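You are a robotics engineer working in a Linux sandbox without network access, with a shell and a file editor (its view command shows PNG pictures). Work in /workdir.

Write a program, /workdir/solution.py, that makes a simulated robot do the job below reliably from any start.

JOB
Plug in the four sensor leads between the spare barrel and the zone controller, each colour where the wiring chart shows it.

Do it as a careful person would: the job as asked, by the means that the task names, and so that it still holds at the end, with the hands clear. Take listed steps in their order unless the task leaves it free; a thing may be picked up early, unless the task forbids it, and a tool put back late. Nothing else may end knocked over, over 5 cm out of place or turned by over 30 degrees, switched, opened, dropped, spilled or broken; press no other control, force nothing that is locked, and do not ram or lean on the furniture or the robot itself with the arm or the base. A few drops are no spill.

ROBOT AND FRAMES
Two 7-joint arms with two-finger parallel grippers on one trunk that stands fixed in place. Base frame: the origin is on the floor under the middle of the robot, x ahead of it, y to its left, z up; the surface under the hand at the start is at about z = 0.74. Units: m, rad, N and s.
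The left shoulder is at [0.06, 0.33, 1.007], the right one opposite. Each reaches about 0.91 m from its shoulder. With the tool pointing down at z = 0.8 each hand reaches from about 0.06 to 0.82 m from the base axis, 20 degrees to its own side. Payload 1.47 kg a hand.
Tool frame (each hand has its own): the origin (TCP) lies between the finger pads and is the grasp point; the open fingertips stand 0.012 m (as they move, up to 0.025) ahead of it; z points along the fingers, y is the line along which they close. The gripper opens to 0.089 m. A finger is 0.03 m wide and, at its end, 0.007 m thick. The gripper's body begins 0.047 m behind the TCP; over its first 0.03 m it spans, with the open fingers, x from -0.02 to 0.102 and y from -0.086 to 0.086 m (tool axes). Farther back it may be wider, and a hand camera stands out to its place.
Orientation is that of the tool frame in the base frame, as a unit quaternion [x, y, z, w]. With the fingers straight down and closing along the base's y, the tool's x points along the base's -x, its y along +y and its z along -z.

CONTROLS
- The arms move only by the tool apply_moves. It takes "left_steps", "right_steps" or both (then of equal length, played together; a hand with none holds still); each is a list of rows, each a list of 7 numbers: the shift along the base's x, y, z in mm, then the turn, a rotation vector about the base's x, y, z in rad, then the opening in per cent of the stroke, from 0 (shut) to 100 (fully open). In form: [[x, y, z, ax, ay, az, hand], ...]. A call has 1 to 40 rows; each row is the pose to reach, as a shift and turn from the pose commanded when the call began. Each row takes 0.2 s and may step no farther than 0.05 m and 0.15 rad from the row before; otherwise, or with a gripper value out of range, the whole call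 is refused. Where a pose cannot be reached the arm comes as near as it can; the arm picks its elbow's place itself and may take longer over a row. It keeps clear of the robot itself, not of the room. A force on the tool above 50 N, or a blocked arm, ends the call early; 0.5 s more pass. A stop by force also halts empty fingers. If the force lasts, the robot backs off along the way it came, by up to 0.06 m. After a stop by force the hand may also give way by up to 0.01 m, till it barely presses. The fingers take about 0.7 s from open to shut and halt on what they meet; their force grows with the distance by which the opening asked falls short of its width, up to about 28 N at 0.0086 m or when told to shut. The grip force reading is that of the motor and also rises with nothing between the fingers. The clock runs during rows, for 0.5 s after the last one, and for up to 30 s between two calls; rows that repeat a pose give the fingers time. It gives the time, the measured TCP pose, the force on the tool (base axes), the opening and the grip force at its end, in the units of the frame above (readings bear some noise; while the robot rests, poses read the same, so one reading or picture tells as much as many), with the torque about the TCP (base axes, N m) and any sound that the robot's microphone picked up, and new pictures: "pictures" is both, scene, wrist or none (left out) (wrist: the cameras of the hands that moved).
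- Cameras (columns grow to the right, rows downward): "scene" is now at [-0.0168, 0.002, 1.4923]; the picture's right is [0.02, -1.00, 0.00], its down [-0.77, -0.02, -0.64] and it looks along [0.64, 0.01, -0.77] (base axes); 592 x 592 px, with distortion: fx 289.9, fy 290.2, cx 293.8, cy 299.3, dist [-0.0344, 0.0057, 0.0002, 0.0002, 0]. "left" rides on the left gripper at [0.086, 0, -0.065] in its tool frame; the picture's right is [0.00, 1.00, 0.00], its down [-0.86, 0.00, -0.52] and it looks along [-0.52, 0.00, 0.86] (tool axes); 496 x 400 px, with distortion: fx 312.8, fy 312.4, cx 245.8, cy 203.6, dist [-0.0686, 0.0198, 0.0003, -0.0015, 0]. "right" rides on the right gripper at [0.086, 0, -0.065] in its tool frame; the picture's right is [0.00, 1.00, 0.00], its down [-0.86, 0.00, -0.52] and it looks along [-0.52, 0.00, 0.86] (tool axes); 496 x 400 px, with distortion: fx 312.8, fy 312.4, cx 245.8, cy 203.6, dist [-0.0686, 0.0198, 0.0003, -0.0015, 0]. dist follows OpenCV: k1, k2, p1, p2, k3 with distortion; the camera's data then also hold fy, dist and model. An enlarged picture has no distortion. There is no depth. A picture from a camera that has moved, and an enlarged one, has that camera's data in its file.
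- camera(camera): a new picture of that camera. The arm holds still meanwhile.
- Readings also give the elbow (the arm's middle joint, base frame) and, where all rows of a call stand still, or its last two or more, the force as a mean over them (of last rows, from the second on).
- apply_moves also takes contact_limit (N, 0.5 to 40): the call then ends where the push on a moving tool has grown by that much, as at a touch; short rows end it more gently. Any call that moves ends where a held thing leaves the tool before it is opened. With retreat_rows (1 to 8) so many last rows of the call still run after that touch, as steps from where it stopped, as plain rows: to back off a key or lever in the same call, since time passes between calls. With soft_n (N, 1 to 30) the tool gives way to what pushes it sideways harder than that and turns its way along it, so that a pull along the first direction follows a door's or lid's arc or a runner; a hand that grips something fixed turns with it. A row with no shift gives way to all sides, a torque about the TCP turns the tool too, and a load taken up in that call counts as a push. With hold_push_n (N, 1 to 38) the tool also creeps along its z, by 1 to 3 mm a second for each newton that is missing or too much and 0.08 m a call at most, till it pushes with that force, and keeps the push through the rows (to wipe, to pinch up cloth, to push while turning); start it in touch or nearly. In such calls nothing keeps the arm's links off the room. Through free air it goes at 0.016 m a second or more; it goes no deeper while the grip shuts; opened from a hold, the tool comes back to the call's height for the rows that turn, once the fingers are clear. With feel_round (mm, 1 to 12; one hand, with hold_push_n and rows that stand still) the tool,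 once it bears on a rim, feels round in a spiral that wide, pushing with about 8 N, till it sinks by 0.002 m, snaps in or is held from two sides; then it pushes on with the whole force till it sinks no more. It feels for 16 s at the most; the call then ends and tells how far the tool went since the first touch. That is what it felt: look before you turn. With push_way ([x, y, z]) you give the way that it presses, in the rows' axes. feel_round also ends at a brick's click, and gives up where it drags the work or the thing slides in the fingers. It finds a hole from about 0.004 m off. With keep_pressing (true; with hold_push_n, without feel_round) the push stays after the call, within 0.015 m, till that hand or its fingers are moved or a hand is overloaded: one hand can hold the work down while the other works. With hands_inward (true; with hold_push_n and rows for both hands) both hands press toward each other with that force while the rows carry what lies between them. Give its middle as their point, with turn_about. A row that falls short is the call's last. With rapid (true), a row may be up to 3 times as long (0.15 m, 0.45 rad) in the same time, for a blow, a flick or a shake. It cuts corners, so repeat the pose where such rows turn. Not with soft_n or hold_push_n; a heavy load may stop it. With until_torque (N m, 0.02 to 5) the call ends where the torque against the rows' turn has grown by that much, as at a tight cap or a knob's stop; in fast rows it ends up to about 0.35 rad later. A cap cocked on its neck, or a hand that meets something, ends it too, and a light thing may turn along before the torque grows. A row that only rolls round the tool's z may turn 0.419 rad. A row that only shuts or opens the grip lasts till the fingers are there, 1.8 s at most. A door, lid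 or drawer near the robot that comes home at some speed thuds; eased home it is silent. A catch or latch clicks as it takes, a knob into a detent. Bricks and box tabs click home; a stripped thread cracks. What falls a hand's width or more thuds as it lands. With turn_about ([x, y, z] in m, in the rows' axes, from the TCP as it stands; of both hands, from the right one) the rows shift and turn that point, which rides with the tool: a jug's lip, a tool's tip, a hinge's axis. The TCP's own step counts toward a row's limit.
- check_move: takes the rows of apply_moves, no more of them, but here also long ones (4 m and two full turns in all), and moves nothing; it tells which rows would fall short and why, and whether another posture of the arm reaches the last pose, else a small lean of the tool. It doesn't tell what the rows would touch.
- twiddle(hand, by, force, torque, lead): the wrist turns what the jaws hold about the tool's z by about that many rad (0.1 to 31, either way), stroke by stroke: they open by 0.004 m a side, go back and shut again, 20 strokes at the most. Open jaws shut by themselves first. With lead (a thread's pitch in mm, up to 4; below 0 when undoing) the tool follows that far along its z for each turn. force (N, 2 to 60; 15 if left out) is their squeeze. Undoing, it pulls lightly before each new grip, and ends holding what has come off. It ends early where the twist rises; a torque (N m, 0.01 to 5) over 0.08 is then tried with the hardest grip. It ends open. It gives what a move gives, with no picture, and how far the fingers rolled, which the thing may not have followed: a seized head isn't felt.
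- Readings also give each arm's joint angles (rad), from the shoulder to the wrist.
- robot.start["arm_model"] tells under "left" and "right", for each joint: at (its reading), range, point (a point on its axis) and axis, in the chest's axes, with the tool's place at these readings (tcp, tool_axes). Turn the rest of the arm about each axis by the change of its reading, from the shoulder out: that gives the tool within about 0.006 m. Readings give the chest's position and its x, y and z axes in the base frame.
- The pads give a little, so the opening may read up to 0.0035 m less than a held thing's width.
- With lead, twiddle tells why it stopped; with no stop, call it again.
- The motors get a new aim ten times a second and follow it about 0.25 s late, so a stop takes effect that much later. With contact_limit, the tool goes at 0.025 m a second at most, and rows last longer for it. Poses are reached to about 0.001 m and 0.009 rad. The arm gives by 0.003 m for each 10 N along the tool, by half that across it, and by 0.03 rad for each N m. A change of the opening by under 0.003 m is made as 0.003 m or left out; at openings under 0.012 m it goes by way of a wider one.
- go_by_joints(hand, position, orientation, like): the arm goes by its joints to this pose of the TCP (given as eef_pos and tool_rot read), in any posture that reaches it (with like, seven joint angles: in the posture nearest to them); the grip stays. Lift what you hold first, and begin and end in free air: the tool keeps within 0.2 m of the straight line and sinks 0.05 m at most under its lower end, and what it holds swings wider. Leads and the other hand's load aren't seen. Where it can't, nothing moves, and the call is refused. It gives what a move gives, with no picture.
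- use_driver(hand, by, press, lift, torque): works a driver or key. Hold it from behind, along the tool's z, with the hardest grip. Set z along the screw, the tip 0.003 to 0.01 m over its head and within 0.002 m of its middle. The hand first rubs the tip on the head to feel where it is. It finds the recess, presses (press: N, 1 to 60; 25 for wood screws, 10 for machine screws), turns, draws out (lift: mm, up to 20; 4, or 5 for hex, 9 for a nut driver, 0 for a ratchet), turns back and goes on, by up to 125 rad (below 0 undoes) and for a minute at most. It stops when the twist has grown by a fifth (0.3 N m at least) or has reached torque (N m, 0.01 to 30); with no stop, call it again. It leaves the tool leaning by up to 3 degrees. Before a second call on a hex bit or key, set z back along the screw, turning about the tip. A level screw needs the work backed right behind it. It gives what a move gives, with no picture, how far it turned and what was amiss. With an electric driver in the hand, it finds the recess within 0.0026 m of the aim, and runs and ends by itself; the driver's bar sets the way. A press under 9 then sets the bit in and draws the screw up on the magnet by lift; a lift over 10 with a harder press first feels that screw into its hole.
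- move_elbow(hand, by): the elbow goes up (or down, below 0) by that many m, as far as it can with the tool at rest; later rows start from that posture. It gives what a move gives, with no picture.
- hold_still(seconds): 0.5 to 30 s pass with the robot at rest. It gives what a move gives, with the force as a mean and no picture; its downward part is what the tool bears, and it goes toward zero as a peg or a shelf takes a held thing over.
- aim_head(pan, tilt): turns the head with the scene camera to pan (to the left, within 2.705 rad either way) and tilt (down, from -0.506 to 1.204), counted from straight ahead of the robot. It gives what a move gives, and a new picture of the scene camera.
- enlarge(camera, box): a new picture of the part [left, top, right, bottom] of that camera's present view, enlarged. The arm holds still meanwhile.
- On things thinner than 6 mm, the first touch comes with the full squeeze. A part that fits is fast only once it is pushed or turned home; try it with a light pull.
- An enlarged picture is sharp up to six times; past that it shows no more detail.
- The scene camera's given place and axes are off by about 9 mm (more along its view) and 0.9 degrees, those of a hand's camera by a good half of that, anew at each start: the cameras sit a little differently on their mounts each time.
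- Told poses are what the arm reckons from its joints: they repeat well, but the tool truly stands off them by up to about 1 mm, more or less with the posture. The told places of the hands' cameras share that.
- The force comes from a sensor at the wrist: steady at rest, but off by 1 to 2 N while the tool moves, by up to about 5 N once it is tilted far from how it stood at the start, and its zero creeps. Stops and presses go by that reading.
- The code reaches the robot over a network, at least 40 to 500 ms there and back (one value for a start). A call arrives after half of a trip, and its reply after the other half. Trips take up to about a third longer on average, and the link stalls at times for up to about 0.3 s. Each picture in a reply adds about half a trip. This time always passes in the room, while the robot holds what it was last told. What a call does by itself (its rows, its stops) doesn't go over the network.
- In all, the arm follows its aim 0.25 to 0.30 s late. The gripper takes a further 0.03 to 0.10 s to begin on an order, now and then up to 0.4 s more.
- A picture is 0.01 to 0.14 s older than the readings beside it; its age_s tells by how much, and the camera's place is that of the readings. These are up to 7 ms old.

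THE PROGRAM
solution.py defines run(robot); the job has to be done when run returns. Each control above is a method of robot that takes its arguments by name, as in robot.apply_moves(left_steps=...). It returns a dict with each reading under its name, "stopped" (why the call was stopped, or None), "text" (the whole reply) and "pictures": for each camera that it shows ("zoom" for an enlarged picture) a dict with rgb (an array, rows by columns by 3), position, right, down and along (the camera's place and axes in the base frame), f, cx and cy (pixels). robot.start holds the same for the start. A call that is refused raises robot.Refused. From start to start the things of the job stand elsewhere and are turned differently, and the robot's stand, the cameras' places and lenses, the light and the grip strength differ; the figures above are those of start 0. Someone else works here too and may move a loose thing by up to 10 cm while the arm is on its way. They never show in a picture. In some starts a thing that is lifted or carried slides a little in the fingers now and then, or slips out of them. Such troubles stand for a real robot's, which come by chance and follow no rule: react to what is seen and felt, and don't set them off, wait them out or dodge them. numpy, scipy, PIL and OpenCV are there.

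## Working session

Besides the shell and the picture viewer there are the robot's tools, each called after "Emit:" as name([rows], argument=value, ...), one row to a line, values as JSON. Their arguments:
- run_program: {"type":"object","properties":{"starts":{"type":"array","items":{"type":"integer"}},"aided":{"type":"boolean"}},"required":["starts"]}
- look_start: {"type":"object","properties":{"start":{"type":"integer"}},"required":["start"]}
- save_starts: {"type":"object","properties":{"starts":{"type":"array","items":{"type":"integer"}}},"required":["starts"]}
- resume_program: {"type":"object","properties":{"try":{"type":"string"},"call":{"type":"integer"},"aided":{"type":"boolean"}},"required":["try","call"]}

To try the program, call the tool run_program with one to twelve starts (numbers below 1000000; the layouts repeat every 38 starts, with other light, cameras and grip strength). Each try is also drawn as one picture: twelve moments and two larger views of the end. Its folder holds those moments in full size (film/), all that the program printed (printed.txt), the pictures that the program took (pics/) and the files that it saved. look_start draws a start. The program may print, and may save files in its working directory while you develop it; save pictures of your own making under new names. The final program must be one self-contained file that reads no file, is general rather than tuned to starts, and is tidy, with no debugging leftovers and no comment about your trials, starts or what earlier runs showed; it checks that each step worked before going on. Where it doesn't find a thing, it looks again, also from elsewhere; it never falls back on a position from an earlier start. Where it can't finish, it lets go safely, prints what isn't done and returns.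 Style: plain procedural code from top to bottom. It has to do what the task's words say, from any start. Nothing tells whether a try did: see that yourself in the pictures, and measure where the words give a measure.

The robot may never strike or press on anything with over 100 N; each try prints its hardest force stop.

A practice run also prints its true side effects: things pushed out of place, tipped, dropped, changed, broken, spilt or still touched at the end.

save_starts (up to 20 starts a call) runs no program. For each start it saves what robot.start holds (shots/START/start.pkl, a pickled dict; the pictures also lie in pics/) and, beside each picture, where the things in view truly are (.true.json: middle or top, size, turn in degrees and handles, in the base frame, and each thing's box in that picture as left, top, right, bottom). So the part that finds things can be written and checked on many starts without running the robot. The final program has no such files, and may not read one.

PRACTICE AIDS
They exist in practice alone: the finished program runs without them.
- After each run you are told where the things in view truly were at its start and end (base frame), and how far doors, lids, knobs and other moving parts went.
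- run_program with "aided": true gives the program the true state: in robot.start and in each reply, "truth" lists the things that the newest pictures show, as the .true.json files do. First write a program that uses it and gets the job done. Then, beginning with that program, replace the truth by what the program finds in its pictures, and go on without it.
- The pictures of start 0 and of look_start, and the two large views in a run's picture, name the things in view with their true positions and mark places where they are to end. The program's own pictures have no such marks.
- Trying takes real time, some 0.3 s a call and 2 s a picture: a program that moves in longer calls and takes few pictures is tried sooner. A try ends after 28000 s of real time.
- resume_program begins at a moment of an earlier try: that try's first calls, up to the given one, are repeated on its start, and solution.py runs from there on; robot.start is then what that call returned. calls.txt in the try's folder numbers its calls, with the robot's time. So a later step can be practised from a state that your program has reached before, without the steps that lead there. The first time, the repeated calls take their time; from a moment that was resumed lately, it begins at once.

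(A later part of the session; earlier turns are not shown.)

View /workdir/runs/024_start0/maps.png

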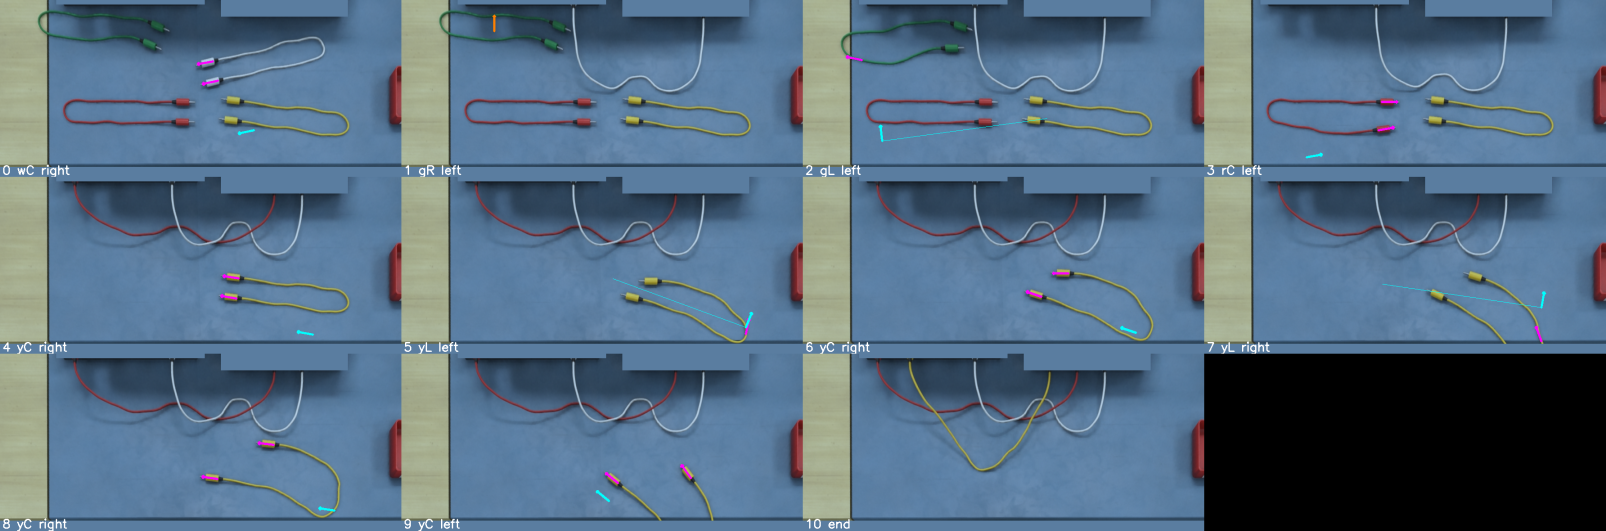

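View /workdir/runs/024_start24/maps.png

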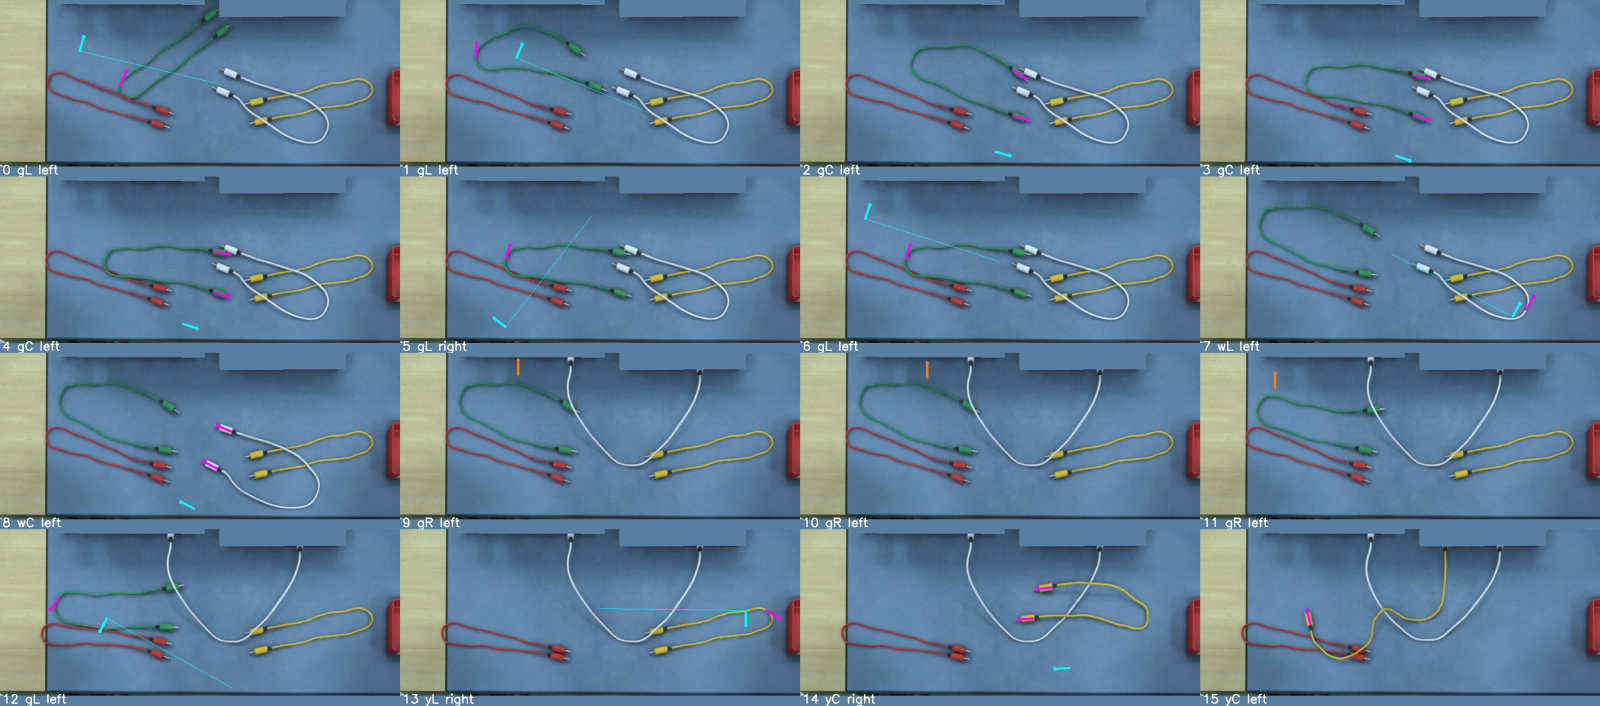

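```bash
cd /workdir; ls; wc -l src/*.py; cat build.sh
```

```text
build.sh
pics
runs
shots
solution.py
src
start0
tmp
   71 src/dev_a.py
   12 src/dev_b.py
   19 src/dev_c.py
   72 src/p1_geom.py
  124 src/p2_fix.py
   38 src/p3_cal.py
  139 src/p4_leads.py
  133 src/p5_move.py
  272 src/p6_act.py
  225 src/p7_plan.py
 1105 total
cd /workdir/src; cat p?_*.py dev_a.py $1 > ../solution.py
```

```bash
cd /workdir; cat src/p1_geom.py src/p2_fix.py
```

```text
"""Plugs the four sensor leads in between the spare barrel and the zone controller."""
import collections
import itertools

import cv2
import numpy as np
from scipy import ndimage
from scipy.optimize import least_squares, linear_sum_assignment
from scipy.sparse.csgraph import dijkstra
from scipy.spatial.transform import Rotation

BENCH_Z = 0.740
PLUG_Z = BENCH_Z + 0.0065          # axis of a plug that lies on the bench


# ---------------------------------------------------------------- geometry and pictures

def unit(angle):
    """Level unit vector for a heading in degrees."""
    return np.array([np.cos(np.radians(angle)), np.sin(np.radians(angle)), 0.0])


def wrap(angle):
    return (angle + 180.0) % 360.0 - 180.0


def place(points, poses):
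    """Points of a thing (n, 3) at each of its poses (..., [x, y, heading]) in the base frame."""
    poses = np.asarray(poses, float)[..., None, :]
    cos, sin = np.cos(np.radians(poses[..., 2])), np.sin(np.radians(poses[..., 2]))
    x, y, z = np.asarray(points, float).T
    return np.stack([poses[..., 0] + cos * x - sin * y, poses[..., 1] + sin * x + cos * y, z + 0 * cos], -1)


def grid(centre, spans, steps):
    """All combinations of values within spans of centre."""
    axes = [c + s * np.arange(-round(w / s), round(w / s) + 1) for c, w, s in zip(centre, spans, steps)]
    return np.stack(np.meshgrid(*axes, indexing="ij"), -1).reshape(-1, len(axes))


def axes_of(view):
    return np.array([view["right"], view["down"], view["along"]], float)


def project(view, points):
    """Pixels (column, row) of points in a picture."""
    local = (np.asarray(points) - view["position"]) @ axes_of(view).T
    depth = np.maximum(local[..., 2], 1e-3)
    x, y = local[..., 0] / depth, local[..., 1] / depth
    if view.get("dist") is not None:
        k1, k2, p1, p2, k3 = view["dist"]
        r = x * x + y * y
        gain = 1 + r * (k1 + r * (k2 + r * k3))
        x, y = x * gain + 2 * p1 * x * y + p2 * (r + 2 * x * x), y * gain + p1 * (r + 2 * y * y) + 2 * p2 * x * y
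    return np.stack([view["cx"] + view["f"] * x, view["cy"] + view.get("fy", view["f"]) * y], -1)


def sample(image, pixels):
    """Values of a one-channel image at pixels (..., [column, row])."""
    return ndimage.map_coordinates(image, [pixels[..., 1], pixels[..., 0]], order=1, mode="nearest")


def blur(image, sigma):
    return cv2.GaussianBlur(image.astype(np.float32), (0, 0), sigma)


def correlation(values, pattern):
    values = values - values.mean(-1, keepdims=True)
    pattern = pattern - pattern.mean()
    return values @ pattern / (np.linalg.norm(values, axis=-1) * np.linalg.norm(pattern) + 1e-9)


# ---------------------------------------------------------------- barrel, controller and chart
# A fixture's frame: origin on the floor under the middle of its row of sockets, x into the sockets.

SOCKETS = {"barrel": "1234", "controller": "ABCD"}
PITCH = {"barrel": 0.066, "controller": 0.058}
SOCKET_Z = {"barrel": BENCH_Z + 0.062, "controller": BENCH_Z + 0.038}
HALF_WIDTH = {"barrel": 0.147, "controller": 0.123}
FOOT = {"barrel": 0.026, "controller": 0.0}      # where it begins on the bench, behind the sockets
fixtures = {}    # pose [x, y, heading] of each, once found
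station = {}     # x of the bench's front edge, and the wiring that the chart shows
COLOURS = ("red", "yellow", "green", "white")


def socket_points(fixture):
    return np.array([[0.0, (1.5 - k) * PITCH[fixture], SOCKET_Z[fixture]] for k in range(4)])


def fixture_pattern(fixture):
    """Points on the fixture's front and top, and about how bright each is."""
    points, shades = [], []
    for y in np.arange(-HALF_WIDTH[fixture] + 0.003, HALF_WIDTH[fixture], 0.006):
        side = min(abs(y - socket_points(fixture)[:, 1]))
        if fixture == "controller":
            spots = [(0, z, 0.0 if side < 0.024 and 0.074 < z < 0.102 else 0.15) for z in np.arange(0.004, 0.112, 0.008)]
            spots += [(x, 0.125, 1.0 if side < 0.017 and 0.01 < x < 0.038 else 0.8) for x in np.arange(0.004, 0.06, 0.008)]
            spots += [(-0.005, 0.0, 0.3), (-0.012, 0.0, 0.3)]
        else:
            spots = [(0, z, 0.65 if side < 0.02 else 0.2) for z in np.arange(0.05, 0.1, 0.008)]
            spots += [(x, 0.102, 0.65 if side < 0.006 else 0.95) for x in np.arange(0.004, 0.033, 0.008) if side < 0.02]
            spots += [(0.07, 0.105, 0.1 if abs(y) > 0.132 else 0.55), (0.055, 0.1, 0.1 if abs(y) > 0.132 else 0.55)]
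            spots += [(0.02, 0.0, 0.3), (0.012, 0.0, 0.3)]
        points += [[x, y, BENCH_Z + z] for x, z, _ in spots]
        shades += [shade for _, _, shade in spots]
    return np.array(points), np.array(shades)


def find_fixture(view, fixture):
    """Rough pose of a fixture in the head camera's picture, and how well it matches."""
    points, shades = fixture_pattern(fixture)
    grey = blur(view["rgb"].min(2), view["f"] * 0.003)
    pose = [0.58, 0.0, 0.0]
    for spans, steps in (((0.22, 0.45, 0), (0.006, 0.006, 1)), ((0.012, 0.012, 12), (0.002, 0.002, 2))):
        poses = grid(pose, spans, steps)
        scores = correlation(sample(grey, project(view, place(points, poses))), shades)
        pose = poses[scores.argmax()]
    return pose, scores.max()


def find_sockets(view, fixture, pose):
    """Exact pose of a fixture from its four holes in a hand camera's picture, and how well they match."""
    radii = np.repeat([0.0009, 0.0023, 0.004, 0.0058], 8)
    turn = np.arange(32) * np.pi / 4 + np.repeat(np.arange(4), 8) * np.pi / 8
    rings = np.stack([0 * radii, radii * np.cos(turn), radii * np.sin(turn)], -1)
    shades = np.repeat([0.3, 1.0, 0.0, 0.0] if fixture == "controller" else [0.0, 0.4, 1.0, 1.0], 8)
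    points = (socket_points(fixture)[:, None] + rings).reshape(-1, 3)
    grey, best = blur(view["rgb"].mean(2), 0.6), np.r_[pose, 0.0]
    for spans, steps in (((0.045, 0.04, 4, 0), (0.0015, 0.001, 1, 1)), ((0.004, 0.001, 1, 0.003), (0.0005, 0.0005, 0.25, 0.0005))):
        poses = grid(best, spans, steps)
        scores = np.concatenate([
            correlation(sample(grey, project(view, place(points, part[:, :3]) + part[:, None, 3:] * [0, 0, 1])).reshape(-1, 4, 32),
                        shades).mean(1) for part in np.array_split(poses, 8)])
        best = poses[scores.argmax()]
    return best[:3], scores.max()


def find_edge(view, pose):
    """Where the bench's top ends in front of the controller."""
    x, y = np.meshgrid(np.arange(pose[0] - 0.42, pose[0] - 0.2, 0.002), pose[1] + np.linspace(-0.15, 0.4, 56), indexing="ij")
    light = np.log(sample(blur(view["rgb"][..., 2], 0.7), project(view, np.stack([x, y, BENCH_Z + 0 * x], -1))) + 20)
    shade = np.percentile(light, 70, axis=1)
    like_top = shade > np.median(shade[-30:]) - 0.25
    return x[np.flatnonzero(np.r_[True, ~like_top[1:-30]]).max(), 0]


def glyph_shape(mask):
    x, y, width, height = cv2.boundingRect(mask)
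    return blur(cv2.resize(mask[y:y + height, x:x + width].astype(np.float32), (16, 24), interpolation=cv2.INTER_AREA), 1.0).ravel()


def read_glyphs(masks, names):
    """Which of the names each glyph shows; every name occurs once."""
    match = [[correlation(glyph_shape(mask), glyph_shape(cv2.putText(
        np.zeros((140, 140), np.uint8), name, (20, 110), cv2.FONT_HERSHEY_SIMPLEX, 4, 1, 18))) for name in names] for mask in masks]
    rows, columns = linear_sum_assignment(match, maximize=True)
    return columns, np.array(match)[rows, columns].min()


def read_chart(view, middle):
    """For each colour the socket (0 to 3) on the barrel and on the controller; None if the chart isn't legible."""
    z, y = np.meshgrid(np.arange(0.25, -0.25, -0.001), np.arange(0.35, -0.35, -0.001), indexing="ij")
    pixels = project(view, middle + np.stack([0 * y, y, z], -1)).astype(np.float32)
    sheet = cv2.remap(view["rgb"], pixels, None, cv2.INTER_LINEAR).astype(np.float32)
    light = blur(sheet.max(2), 0.8)
    paper = cv2.morphologyEx(light, cv2.MORPH_CLOSE, np.ones((25, 25)))
    ink = cv2.morphologyEx(np.uint8((light < 0.5 * paper) & (paper > 0.55 * np.percentile(light, 90))), cv2.MORPH_OPEN, np.ones((3, 3)))
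    count, labels, boxes, centres = cv2.connectedComponentsWithStats(ink)
    glyphs = []
    for k in range(1, count):
        left, top, width, height = boxes[k, :4]
        around = np.s_[max(top - 5, 0):top + height + 5, max(left - 9, 0):left + width + 9]
        beside = labels[around] != k
        if (22 < height < 48 and 5 < width < height and ink[around][beside].mean() < 0.03
                and np.percentile(light[around][beside], 30) > 0.6 * paper[around].max()):
            glyphs.append(k)
    columns = [sorted((j for j in glyphs if abs(centres[j, 0] - centres[k, 0]) < 20), key=lambda j: centres[j, 1]) for k in glyphs]
    columns = sorted({tuple(column) for column in columns if len(column) == 4}, key=lambda column: centres[column[0], 0])
    if len(columns) != 2:
        return None
    (digits, digit_match), (letters, letter_match) = [
        read_glyphs([np.uint8(labels == k) for k in column], names) for column, names in zip(columns, SOCKETS.values())]
    bars = []
    for start, end in zip(centres[list(columns[0])], centres[list(columns[1])]):
        line = np.linspace(start, end, 41)[8:-8]
        strips = np.log(np.array([[np.median(sample(sheet[..., c], line + [0, dz])) for c in range(3)] for dz in range(-6, 7)]) + 6)
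        strips = strips - np.log(np.median(sheet[light > 0.9 * np.percentile(light, 90)], 0) + 6)
        tints = -np.diff(strips)
        bars.append(tints[np.linalg.norm(tints, axis=1).argmax()])
    wanted = np.array([[1.4, 0.0], [0.2, 1.2], [-1.1, 0.5], [0.0, 0.0]])
    rows = linear_sum_assignment(np.linalg.norm(wanted[:, None] - np.array(bars), axis=2))[1]
    if min(digit_match, letter_match) < 0.3:
        return None
    return {colour: {"barrel": int(digits[row]), "controller": int(letters[row])} for colour, row in zip(COLOURS, rows)}
```

```bash
cd /workdir; cat src/p3_cal.py src/p4_leads.py src/p5_move.py
```

```text
# ---------------------------------------------------------------- hand cameras

# Edges of a wide open finger: from, to (mm, tool frame) and the way off the finger.
FINGER_EDGES = [((14.9, 52.0, -3.0), (14.9, 51.9, 10.0), (0, 1, 0)), ((14.9, 47.4, 11.9), (14.9, 50.4, 11.9), (0, 0, 1)),
                ((11.0, 44.1, 10.9), (-11.0, 44.2, 10.9), (0, -1, 0)), ((-15.5, 44.9, 7.0), (-15.5, 44.9, -16.0), (0, -1, 0))]


def corrected(view, error):
    """The picture with its camera shifted and turned by a mounting error, given in the camera's axes."""
    axes = axes_of(view)
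    right, down, along = Rotation.from_rotvec(error[3:]).as_matrix() @ axes
    return dict(view, position=view["position"] + error[:3] @ axes, right=right, down=down, along=along)


def fit_mount(view):
    """A hand camera's mounting error from a picture of its open fingers (camera's place in the tool frame).
    Also gives how clearly the fingers stand out."""
    rows = [np.array([a + share * (b - a), b - a, off]) * [1, side, 1] / 1000
            for a, b, off in np.array(FINGER_EDGES) for side in (1, -1) for share in np.linspace(0, 1, 8)]
    points, along, off = np.moveaxis(np.array(rows), 1, 0)
    pixels = project(view, points)
    across = (project(view, points + 0.1 * along) - pixels)[:, ::-1] * [1, -1]
    across *= np.sign(np.sum(across * (project(view, points + off) - pixels), 1))[:, None]
    across /= np.linalg.norm(across, axis=1, keepdims=True)
    grey, shift, roll = blur(view["rgb"].max(2), 0.8), np.zeros(3), 0.0
    for span, step, rolls, gap in ((0.018, 0.001, [0], 3), (0.003, 0.0005, range(-4, 5), 2), (0.0008, 0.0002, (-0.5, 0, 0.5), 1.2)):
        shifts, best = grid(shift, (span,) * 3, (step,) * 3), (-np.inf,)
        for angle in roll + 0.004 * np.array(rolls):
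            pixels = project(corrected(view, np.array([0, 0, 0, 0, 0, angle])), points - shifts[:, None])
            inside = sample(grey, pixels - gap * across)
            rise = sample(grey, pixels + gap * across) - inside
            contrast = (rise / (abs(rise) + 60)).mean(1)
            if contrast.max() > best[0]:
                best = contrast.max(), shifts[contrast.argmax()], angle
        clearness, shift, roll = best
    return np.r_[axes_of(view) @ shift, 0, 0, roll], clearness


# ---------------------------------------------------------------- leads on the bench
# A plug's frame: origin in the middle of its coloured body, x toward the pin.

HUES = {"red": (8, 30, 0.25, 0.8), "yellow": (76, 24, 0.45, 1.0), "green": (140, 35, 0.2, 0.6)}
CELL = 0.001


def patch(xs, ys):
    """Points at plug height, given in millimetres."""
    return np.array([[x / 1000, y / 1000, PLUG_Z] for x in xs for y in ys])


def is_blue(rgb):
    red, green, blue = np.moveaxis(rgb.astype(np.float32) + 4, -1, 0)
    return (blue > 1.16 * red) & (blue > 0.97 * green) & (blue > 45)


def colour_layers(tint, contrast):
    """How much each cell looks like each lead, from its log colour against the whole bench and against the bench around it."""
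    a, b = tint[..., 0] - tint[..., 1], tint[..., 1] - tint[..., 2]
    strength, hue = np.hypot(a, b), np.degrees(np.arctan2(b, a))
    layers = {name: np.clip((strength - low) / (high - low), 0, 1) * (abs(wrap(hue - middle)) < width)
              for name, (middle, width, low, high) in HUES.items()}
    pale = np.minimum((contrast[..., 0] - 0.15) / 0.3, (contrast[..., 0] - contrast[..., 2] - 0.08) / 0.12)
    layers["white"] = np.clip(pale, 0, 1) * np.clip((0.7 - strength) / 0.15, 0, 1) * (b > -0.05)
    return {name: ndimage.grey_opening(layer.astype(np.float32), (2, 2)) for name, layer in layers.items()}


def disc(diameter):
    return cv2.getStructuringElement(cv2.MORPH_ELLIPSE, (diameter, diameter))


def in_frame(points, pose):
    """Level coordinates of points as seen from a pose: ahead, and to the left."""
    offset = np.asarray(points)[..., :2] - pose[:2]
    return offset @ unit(pose[2])[:2], offset @ unit(pose[2] + 90)[:2]


def bench_map(views, low, high):
    """The bench between two corners as seen from straight above, with one layer for each lead."""
    x, y = np.meshgrid(np.arange(low[0], high[0], CELL), np.arange(low[1], high[1], CELL), indexing="ij")
    points = np.stack([x, y, np.full_like(x, PLUG_Z)], -1)
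    tint, margin, blue = np.zeros(points.shape, np.float32), np.zeros(x.shape), np.zeros(x.shape, bool)
    for view in views:
        pixels = project(view, points).astype(np.float32)
        inside = np.minimum(pixels, np.array(view["rgb"].shape[1::-1]) - 1 - pixels).min(-1)
        rgb = cv2.remap(blur(view["rgb"], 0.6), pixels, None, cv2.INTER_LINEAR)
        bare = is_blue(rgb) & (inside > 0)
        if bare.sum() > 500:
            best = inside > margin
            tint[best] = np.log((rgb[best] + 6) / (np.median(rgb[bare], 0) + 6))
            margin[best], blue[best] = inside[best], bare[best]
    unseen = margin <= 0
    hidden = unseen | (x < station["edge"] - 0.008)
    for fixture, pose in fixtures.items():
        ahead, left = in_frame(points, pose)
        hidden |= (ahead > FOOT[fixture] - 0.006) & (abs(left) < HALF_WIDTH[fixture] + 0.018)
    tint[hidden] = 0
    around = cv2.medianBlur(np.clip(128 + 60 * tint, 0, 255).astype(np.uint8), 49)
    contrast = np.where(hidden[..., None], 0, tint - (around.astype(np.float32) - 128) / 60)
    layers = colour_layers(tint, contrast)
    foreign = ~blue & ~hidden & (x > station["edge"] + 0.006)
    other = cv2.dilate(cv2.morphologyEx(np.uint8(foreign | unseen), cv2.MORPH_OPEN, disc(41)) & foreign, disc(5)) > 0
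    layers["white"][cv2.dilate(np.uint8(other), disc(31)) > 0] = 0
    for layer in layers.values():
        bulky = cv2.dilate(cv2.morphologyEx(np.uint8((layer > 0.3) | unseen), cv2.MORPH_OPEN, disc(37)), disc(15)) > 0
        layer[bulky] = 0
    taken = (np.max(list(layers.values()), 0) > 0.4) | other
    return {"low": np.array(low[:2]), "points": points, "other": other, "taken": np.float32(taken), "tint": tint,
            "dark": np.clip((-contrast.max(-1) - 0.2) / 0.5, 0, 1), **layers}


def cells(bench, points):
    """Where points lie in a map, as (column, row)."""
    return ((np.asarray(points)[..., :2] - bench["low"]) / CELL)[..., ::-1]


def layer_at(bench, layer, points, poses):
    """Mean of a map's layer over a patch of points, for each of the patch's poses."""
    return sample(layer, cells(bench, place(points, poses))).mean(-1)


def find_plugs(bench, colour):
    """Plugs of one colour in a map, the clearest first: each as [x, y, heading]."""
    body, dark, thick = blur(bench[colour], 1.5), blur(bench["dark"], 1.0), blur(bench[colour], 3.5)
    parts = ((body, patch(range(-12, 13, 3), (-4.5, 0, 4.5)), 1.0),
             (body, patch(range(-12, 13, 4), (-10, 10)), -0.5),
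             (body, patch((-18, 18), (-5, -3, 3, 5)), -0.4),
             (dark, patch((-22, -20, -18), (0,)), 0.5))
    found = []
    while thick.max() > 0.72 and len(found) < 12:
        row, column = np.unravel_index(thick.argmax(), thick.shape)
        cv2.circle(thick, (int(column), int(row)), 9, 0, -1)
        pose = [*bench["points"][row, column, :2], 0.0]
        for spans, steps in (((0.009, 0.009, 180), (0.003, 0.003, 12)), ((0.003, 0.003, 12), (0.001, 0.001, 3)),
                             ((0.001, 0.001, 3), (0.0005, 0.0005, 1))):
            poses = grid(pose, spans, steps)
            scores = sum(weight * layer_at(bench, layer, points, poses) for layer, points, weight in parts)
            pose = poses[scores.argmax()]
        found.append((scores.max(), pose))
    plugs = []
    for score, pose in sorted(found, key=lambda item: -item[0]):
        if score > 0.8 and all(np.linalg.norm(pose[:2] - other[:2]) > 0.012 for other in plugs):
            plugs.append(pose)
    return np.array(plugs).reshape(-1, 3)


def find_cable(bench, colour):
    """Poses along the middle of a lead's cable, every few millimetres; each heads one way or the other along it."""
    soft = blur(bench[colour], 2.0)
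    slope_x, slope_y = np.gradient(soft)
    across = 0.5 * np.arctan2(blur(2 * slope_x * slope_y, 5.0), blur(slope_x ** 2 - slope_y ** 2, 5.0))
    seen = soft > 0.25
    poses = np.c_[bench["points"][seen][:, :2], np.degrees(across[seen]) + 90]
    middle, left, right, far = [layer_at(bench, soft, patch(xs, ys), poses) for xs, ys in (
        ((0,), (0,)), ((0,), (1,)), ((0,), (-1,)), ((-3, 3), (-6, 6)))]
    line = layer_at(bench, soft, patch(range(-9, 10, 3), (0,)), poses)
    poses = poses[(middle >= left) & (middle >= right) & (far < 0.4 * middle) & (line > 0.2)]
    return poses[np.unique(np.floor(poses[:, :2] / 0.004), axis=0, return_index=True)[1]]


def trace(cable, starts):
    """How far each pose of a cable is from the nearest of the starts, along the cable."""
    points = np.r_[starts[:, :2], cable[:, :2]]
    gaps = np.linalg.norm(points[:, None] - points, axis=2)
    return dijkstra(gaps + 4 * np.maximum(gaps - 0.016, 0) + 1e-6, indices=range(len(starts)), min_only=True)[len(starts):]


def crossings(bench, upper, lower):
    """In how many places the one lead lies on top of the other, which shows on both sides of it."""
    below = blur(bench[lower], 0.8)
    found = (blur(bench[upper], 0.8) > 0.6) & (below < 0.25) & (cv2.dilate(below, disc(21)) > 0.5)
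    poses = bench["points"][found][:, None] * [1, 1, 0] + grid((0, 0, 90), (0, 0, 90), (1, 1, 10))
    sides = [[layer_at(bench, below, patch(side * np.array(xs), (0,)), poses) for side in (1, -1)] for xs in ((5, 7, 9), (10, 13, 16))]
    broken = layer_at(bench, below, patch((0,), range(-6, 7)), poses) < 0.1
    found[found] = ((np.min(sides, 1).max(0) > 0.5) & broken).any(1)
    return cv2.connectedComponents(cv2.dilate(np.uint8(found), disc(9)))[0] - 1


# ---------------------------------------------------------------- moving and looking

FIXTURES = {"left": "barrel", "right": "controller"}     # which hand serves which
SIDE = {"left": 1.0, "right": -1.0}
arms = {}        # for each hand: the commanded pose [x, y, z, yaw, lean], rotation and grip, and its camera's error
head = {}        # the head camera's error, and a wide picture from where it now looks
latest = {}      # the last readings


def tool_rotation(yaw, lean):
    """Fingers down, camera behind as seen along yaw; lean tips the fingers forward (degrees)."""
    return Rotation.from_euler("ZY", [yaw, 180.0 - lean], degrees=True)


def take_readings(hand):
    """Goes on from where the hand is measured to be, as the robot does after a stop."""
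    arm = arms[hand]
    arm["rotation"] = Rotation.from_quat(latest[hand + "_tool_rot"])
    yaw, pitch, _ = (arm["rotation"] * tool_rotation(0, 0).inv()).as_euler("ZYX", degrees=True)
    arm["pose"] = np.r_[latest[hand + "_eef_pos"], arm["pose"][3] + wrap(yaw - arm["pose"][3]), -pitch]


def rows_along(hand, poses):
    arm = arms[hand]
    return [[*(1000 * (pose[:3] - arm["pose"][:3])).tolist(),
             *(tool_rotation(*pose[3:]) * arm["rotation"].inv()).as_rotvec().tolist(), float(arm["grip"])] for pose in poses]


def move_hands(robot, goals, step=0.035, settle=0, pushing=False, **options):
    """Moves hands in straight lines to their goals, each [x, y, z, yaw, lean]. Tells whether the move ran to its end."""
    starts = np.array([arms[hand]["pose"] for hand in goals])
    ways = np.array(list(goals.values())) - starts
    count = int(max(np.linalg.norm(ways[:, :3], axis=1).max() / step, np.linalg.norm(ways[:, 3:], axis=1).max() / 7.0)) + 1
    shares = np.r_[np.linspace(0, 1, count + 1)[1:], np.ones(settle)]
    for part in np.array_split(shares, max(len(shares) // 40, int(abs(ways[:, 3]).max() // 160)) + 1):
        paths = {hand: start + np.outer(part, way) for hand, start, way in zip(goals, starts, ways)}
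        latest.update(robot.apply_moves(**{hand + "_steps": rows_along(hand, path) for hand, path in paths.items()}, **options))
        cut_short = bool(latest["stopped"]) or "out of reach" in latest["text"]
        for hand, path in paths.items():
            arms[hand].update(pose=path[-1], rotation=tool_rotation(*path[-1, 3:]))
            if cut_short or (not pushing and np.linalg.norm(latest[hand + "_eef_pos"] - path[-1, :3]) > 0.002):
                take_readings(hand)
        if cut_short:
            return False
    return True


def move(robot, hand, position=None, yaw=None, lean=None, grip=None, **options):
    """Moves one hand; what isn't given stays."""
    arm = arms[hand]
    arm["grip"] = arm["grip"] if grip is None else grip
    goal = [old if new is None else new for old, new in zip((arm["pose"][:3], *arm["pose"][3:]), (position, yaw, lean))]
    return move_hands(robot, {hand: np.hstack(goal)}, **options)


def hand_view(robot, hand):
    return corrected(robot.camera(camera=hand)["pictures"][hand], arms[hand]["error"])


def park(robot, hands=tuple(SIDE)):
    """Takes the hands up and aside, out of the head camera's way."""
    spots = {hand: np.array([0.30, 0.46 * SIDE[hand], BENCH_Z + 0.31, 0, 0]) for hand in hands}
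    away = {hand: spot for hand, spot in spots.items() if np.linalg.norm(arms[hand]["pose"][:3] - spot[:3]) > 0.005}
    if not away:
        return
    move_hands(robot, {hand: np.r_[0.75 * arms[hand]["pose"][:2] + 0.25 * spot[:2], max(arms[hand]["pose"][2], BENCH_Z + 0.19),
                                   arms[hand]["pose"][3:]] for hand, spot in away.items()})
    move_hands(robot, away)
    for hand, spot in away.items():
        joints = np.array(latest[hand + "_joint angles"])
        usual = arms[hand].setdefault("parked", joints)
        if np.linalg.norm(arms[hand]["pose"][:3] - spot[:3]) > 0.005 or abs(joints - usual).max() > 0.25:
            move(robot, hand, [*arms[hand]["pose"][:2], spot[2]])
            latest.update(robot.go_by_joints(hand=hand, position=spot[:3].tolist(), orientation=tool_rotation(0, 0).as_quat().tolist(),
                                             like=usual.tolist()))
            arms[hand]["pose"] = spot
            take_readings(hand)


def calibrate(robot, hand, position):
    """Finds how the hand's camera truly sits, from its open fingers against the bench."""
    move(robot, hand, position, yaw=0.0, lean=0.0, grip=100, settle=4)
    view = robot.camera(camera=hand)["pictures"][hand]
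    to_tool = Rotation.from_quat(latest[hand + "_tool_rot"]).inv()
    right, down, along = to_tool.apply(axes_of(view))
    arms[hand]["error"], clearness = fit_mount(
        dict(view, position=to_tool.apply(view["position"] - latest[hand + "_eef_pos"]), right=right, down=down, along=along))
    return clearness


def head_zoom(robot, wide, points):
    """An enlarged picture of the head camera that takes in these points."""
    pixels = np.clip(project(wide, points), 0, np.array(wide["rgb"].shape[1::-1]) - 1)
    box = [int(v) for v in (*pixels.min(0), *pixels.max(0))]
    return corrected(robot.enlarge(camera="scene", box=box)["pictures"]["zoom"], head["error"])


def find_station(robot):
    """Finds the barrel and the controller, sets the cameras right and reads the chart. Tells whether all that worked."""
    for pan, tilt in ((0.0, 0.95), (0.2, 0.85), (-0.2, 0.85)):
        park(robot)
        wide = robot.aim_head(pan=pan, tilt=tilt)["pictures"]["scene"]
        rough = {fixture: find_fixture(wide, fixture) for fixture in SOCKETS}
        if min(match for _, match in rough.values()) < 0.6:
            continue
        fixtures.clear()
        for hand, fixture in FIXTURES.items():
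            pose = rough[fixture][0]
            for ahead, left in ((-0.24, 0.0), (-0.20, -0.08 * SIDE[hand]), (-0.27, -0.04 * SIDE[hand])):
                if calibrate(robot, hand, place([[ahead, left, BENCH_Z + 0.09]], pose)[0]) > 0.35:
                    break
            for ahead, height in ((-0.107, 0.158), (-0.125, 0.15), (-0.09, 0.17)):
                move(robot, hand, place([[ahead, 0, BENCH_Z + height]], pose)[0], lean=20.0, settle=4)
                exact, match = find_sockets(hand_view(robot, hand), fixture, pose)
                if match > 0.55:
                    fixtures[fixture] = exact
                    break
            park(robot)
        if len(fixtures) < 2:
            continue
        told, true = [np.array([[*poses[fixture][:2], BENCH_Z + 0.09] for fixture in SOCKETS])
                      for poses in ({name: pose for name, (pose, _) in rough.items()}, fixtures)]
        head["error"] = least_squares(lambda e: np.r_[(project(corrected(wide, e), true) - project(wide, told)).ravel(),
                                                      e / ([0.005] * 3 + [0.01] * 3)], np.zeros(6), x_scale=0.01).x
        head["wide"] = corrected(wide, head["error"])
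        station["edge"] = find_edge(head["wide"], fixtures["controller"])
        chart = np.r_[true.mean(0)[:2], BENCH_Z + 0.24] + 0.19 * unit(fixtures["controller"][2])
        station["wiring"] = read_chart(head_zoom(robot, head["wide"], chart + [[0, y, z] for y in (-0.28, 0.28) for z in (-0.2, 0.2)]), chart)
        if station["wiring"]:
            return True
    return False
```

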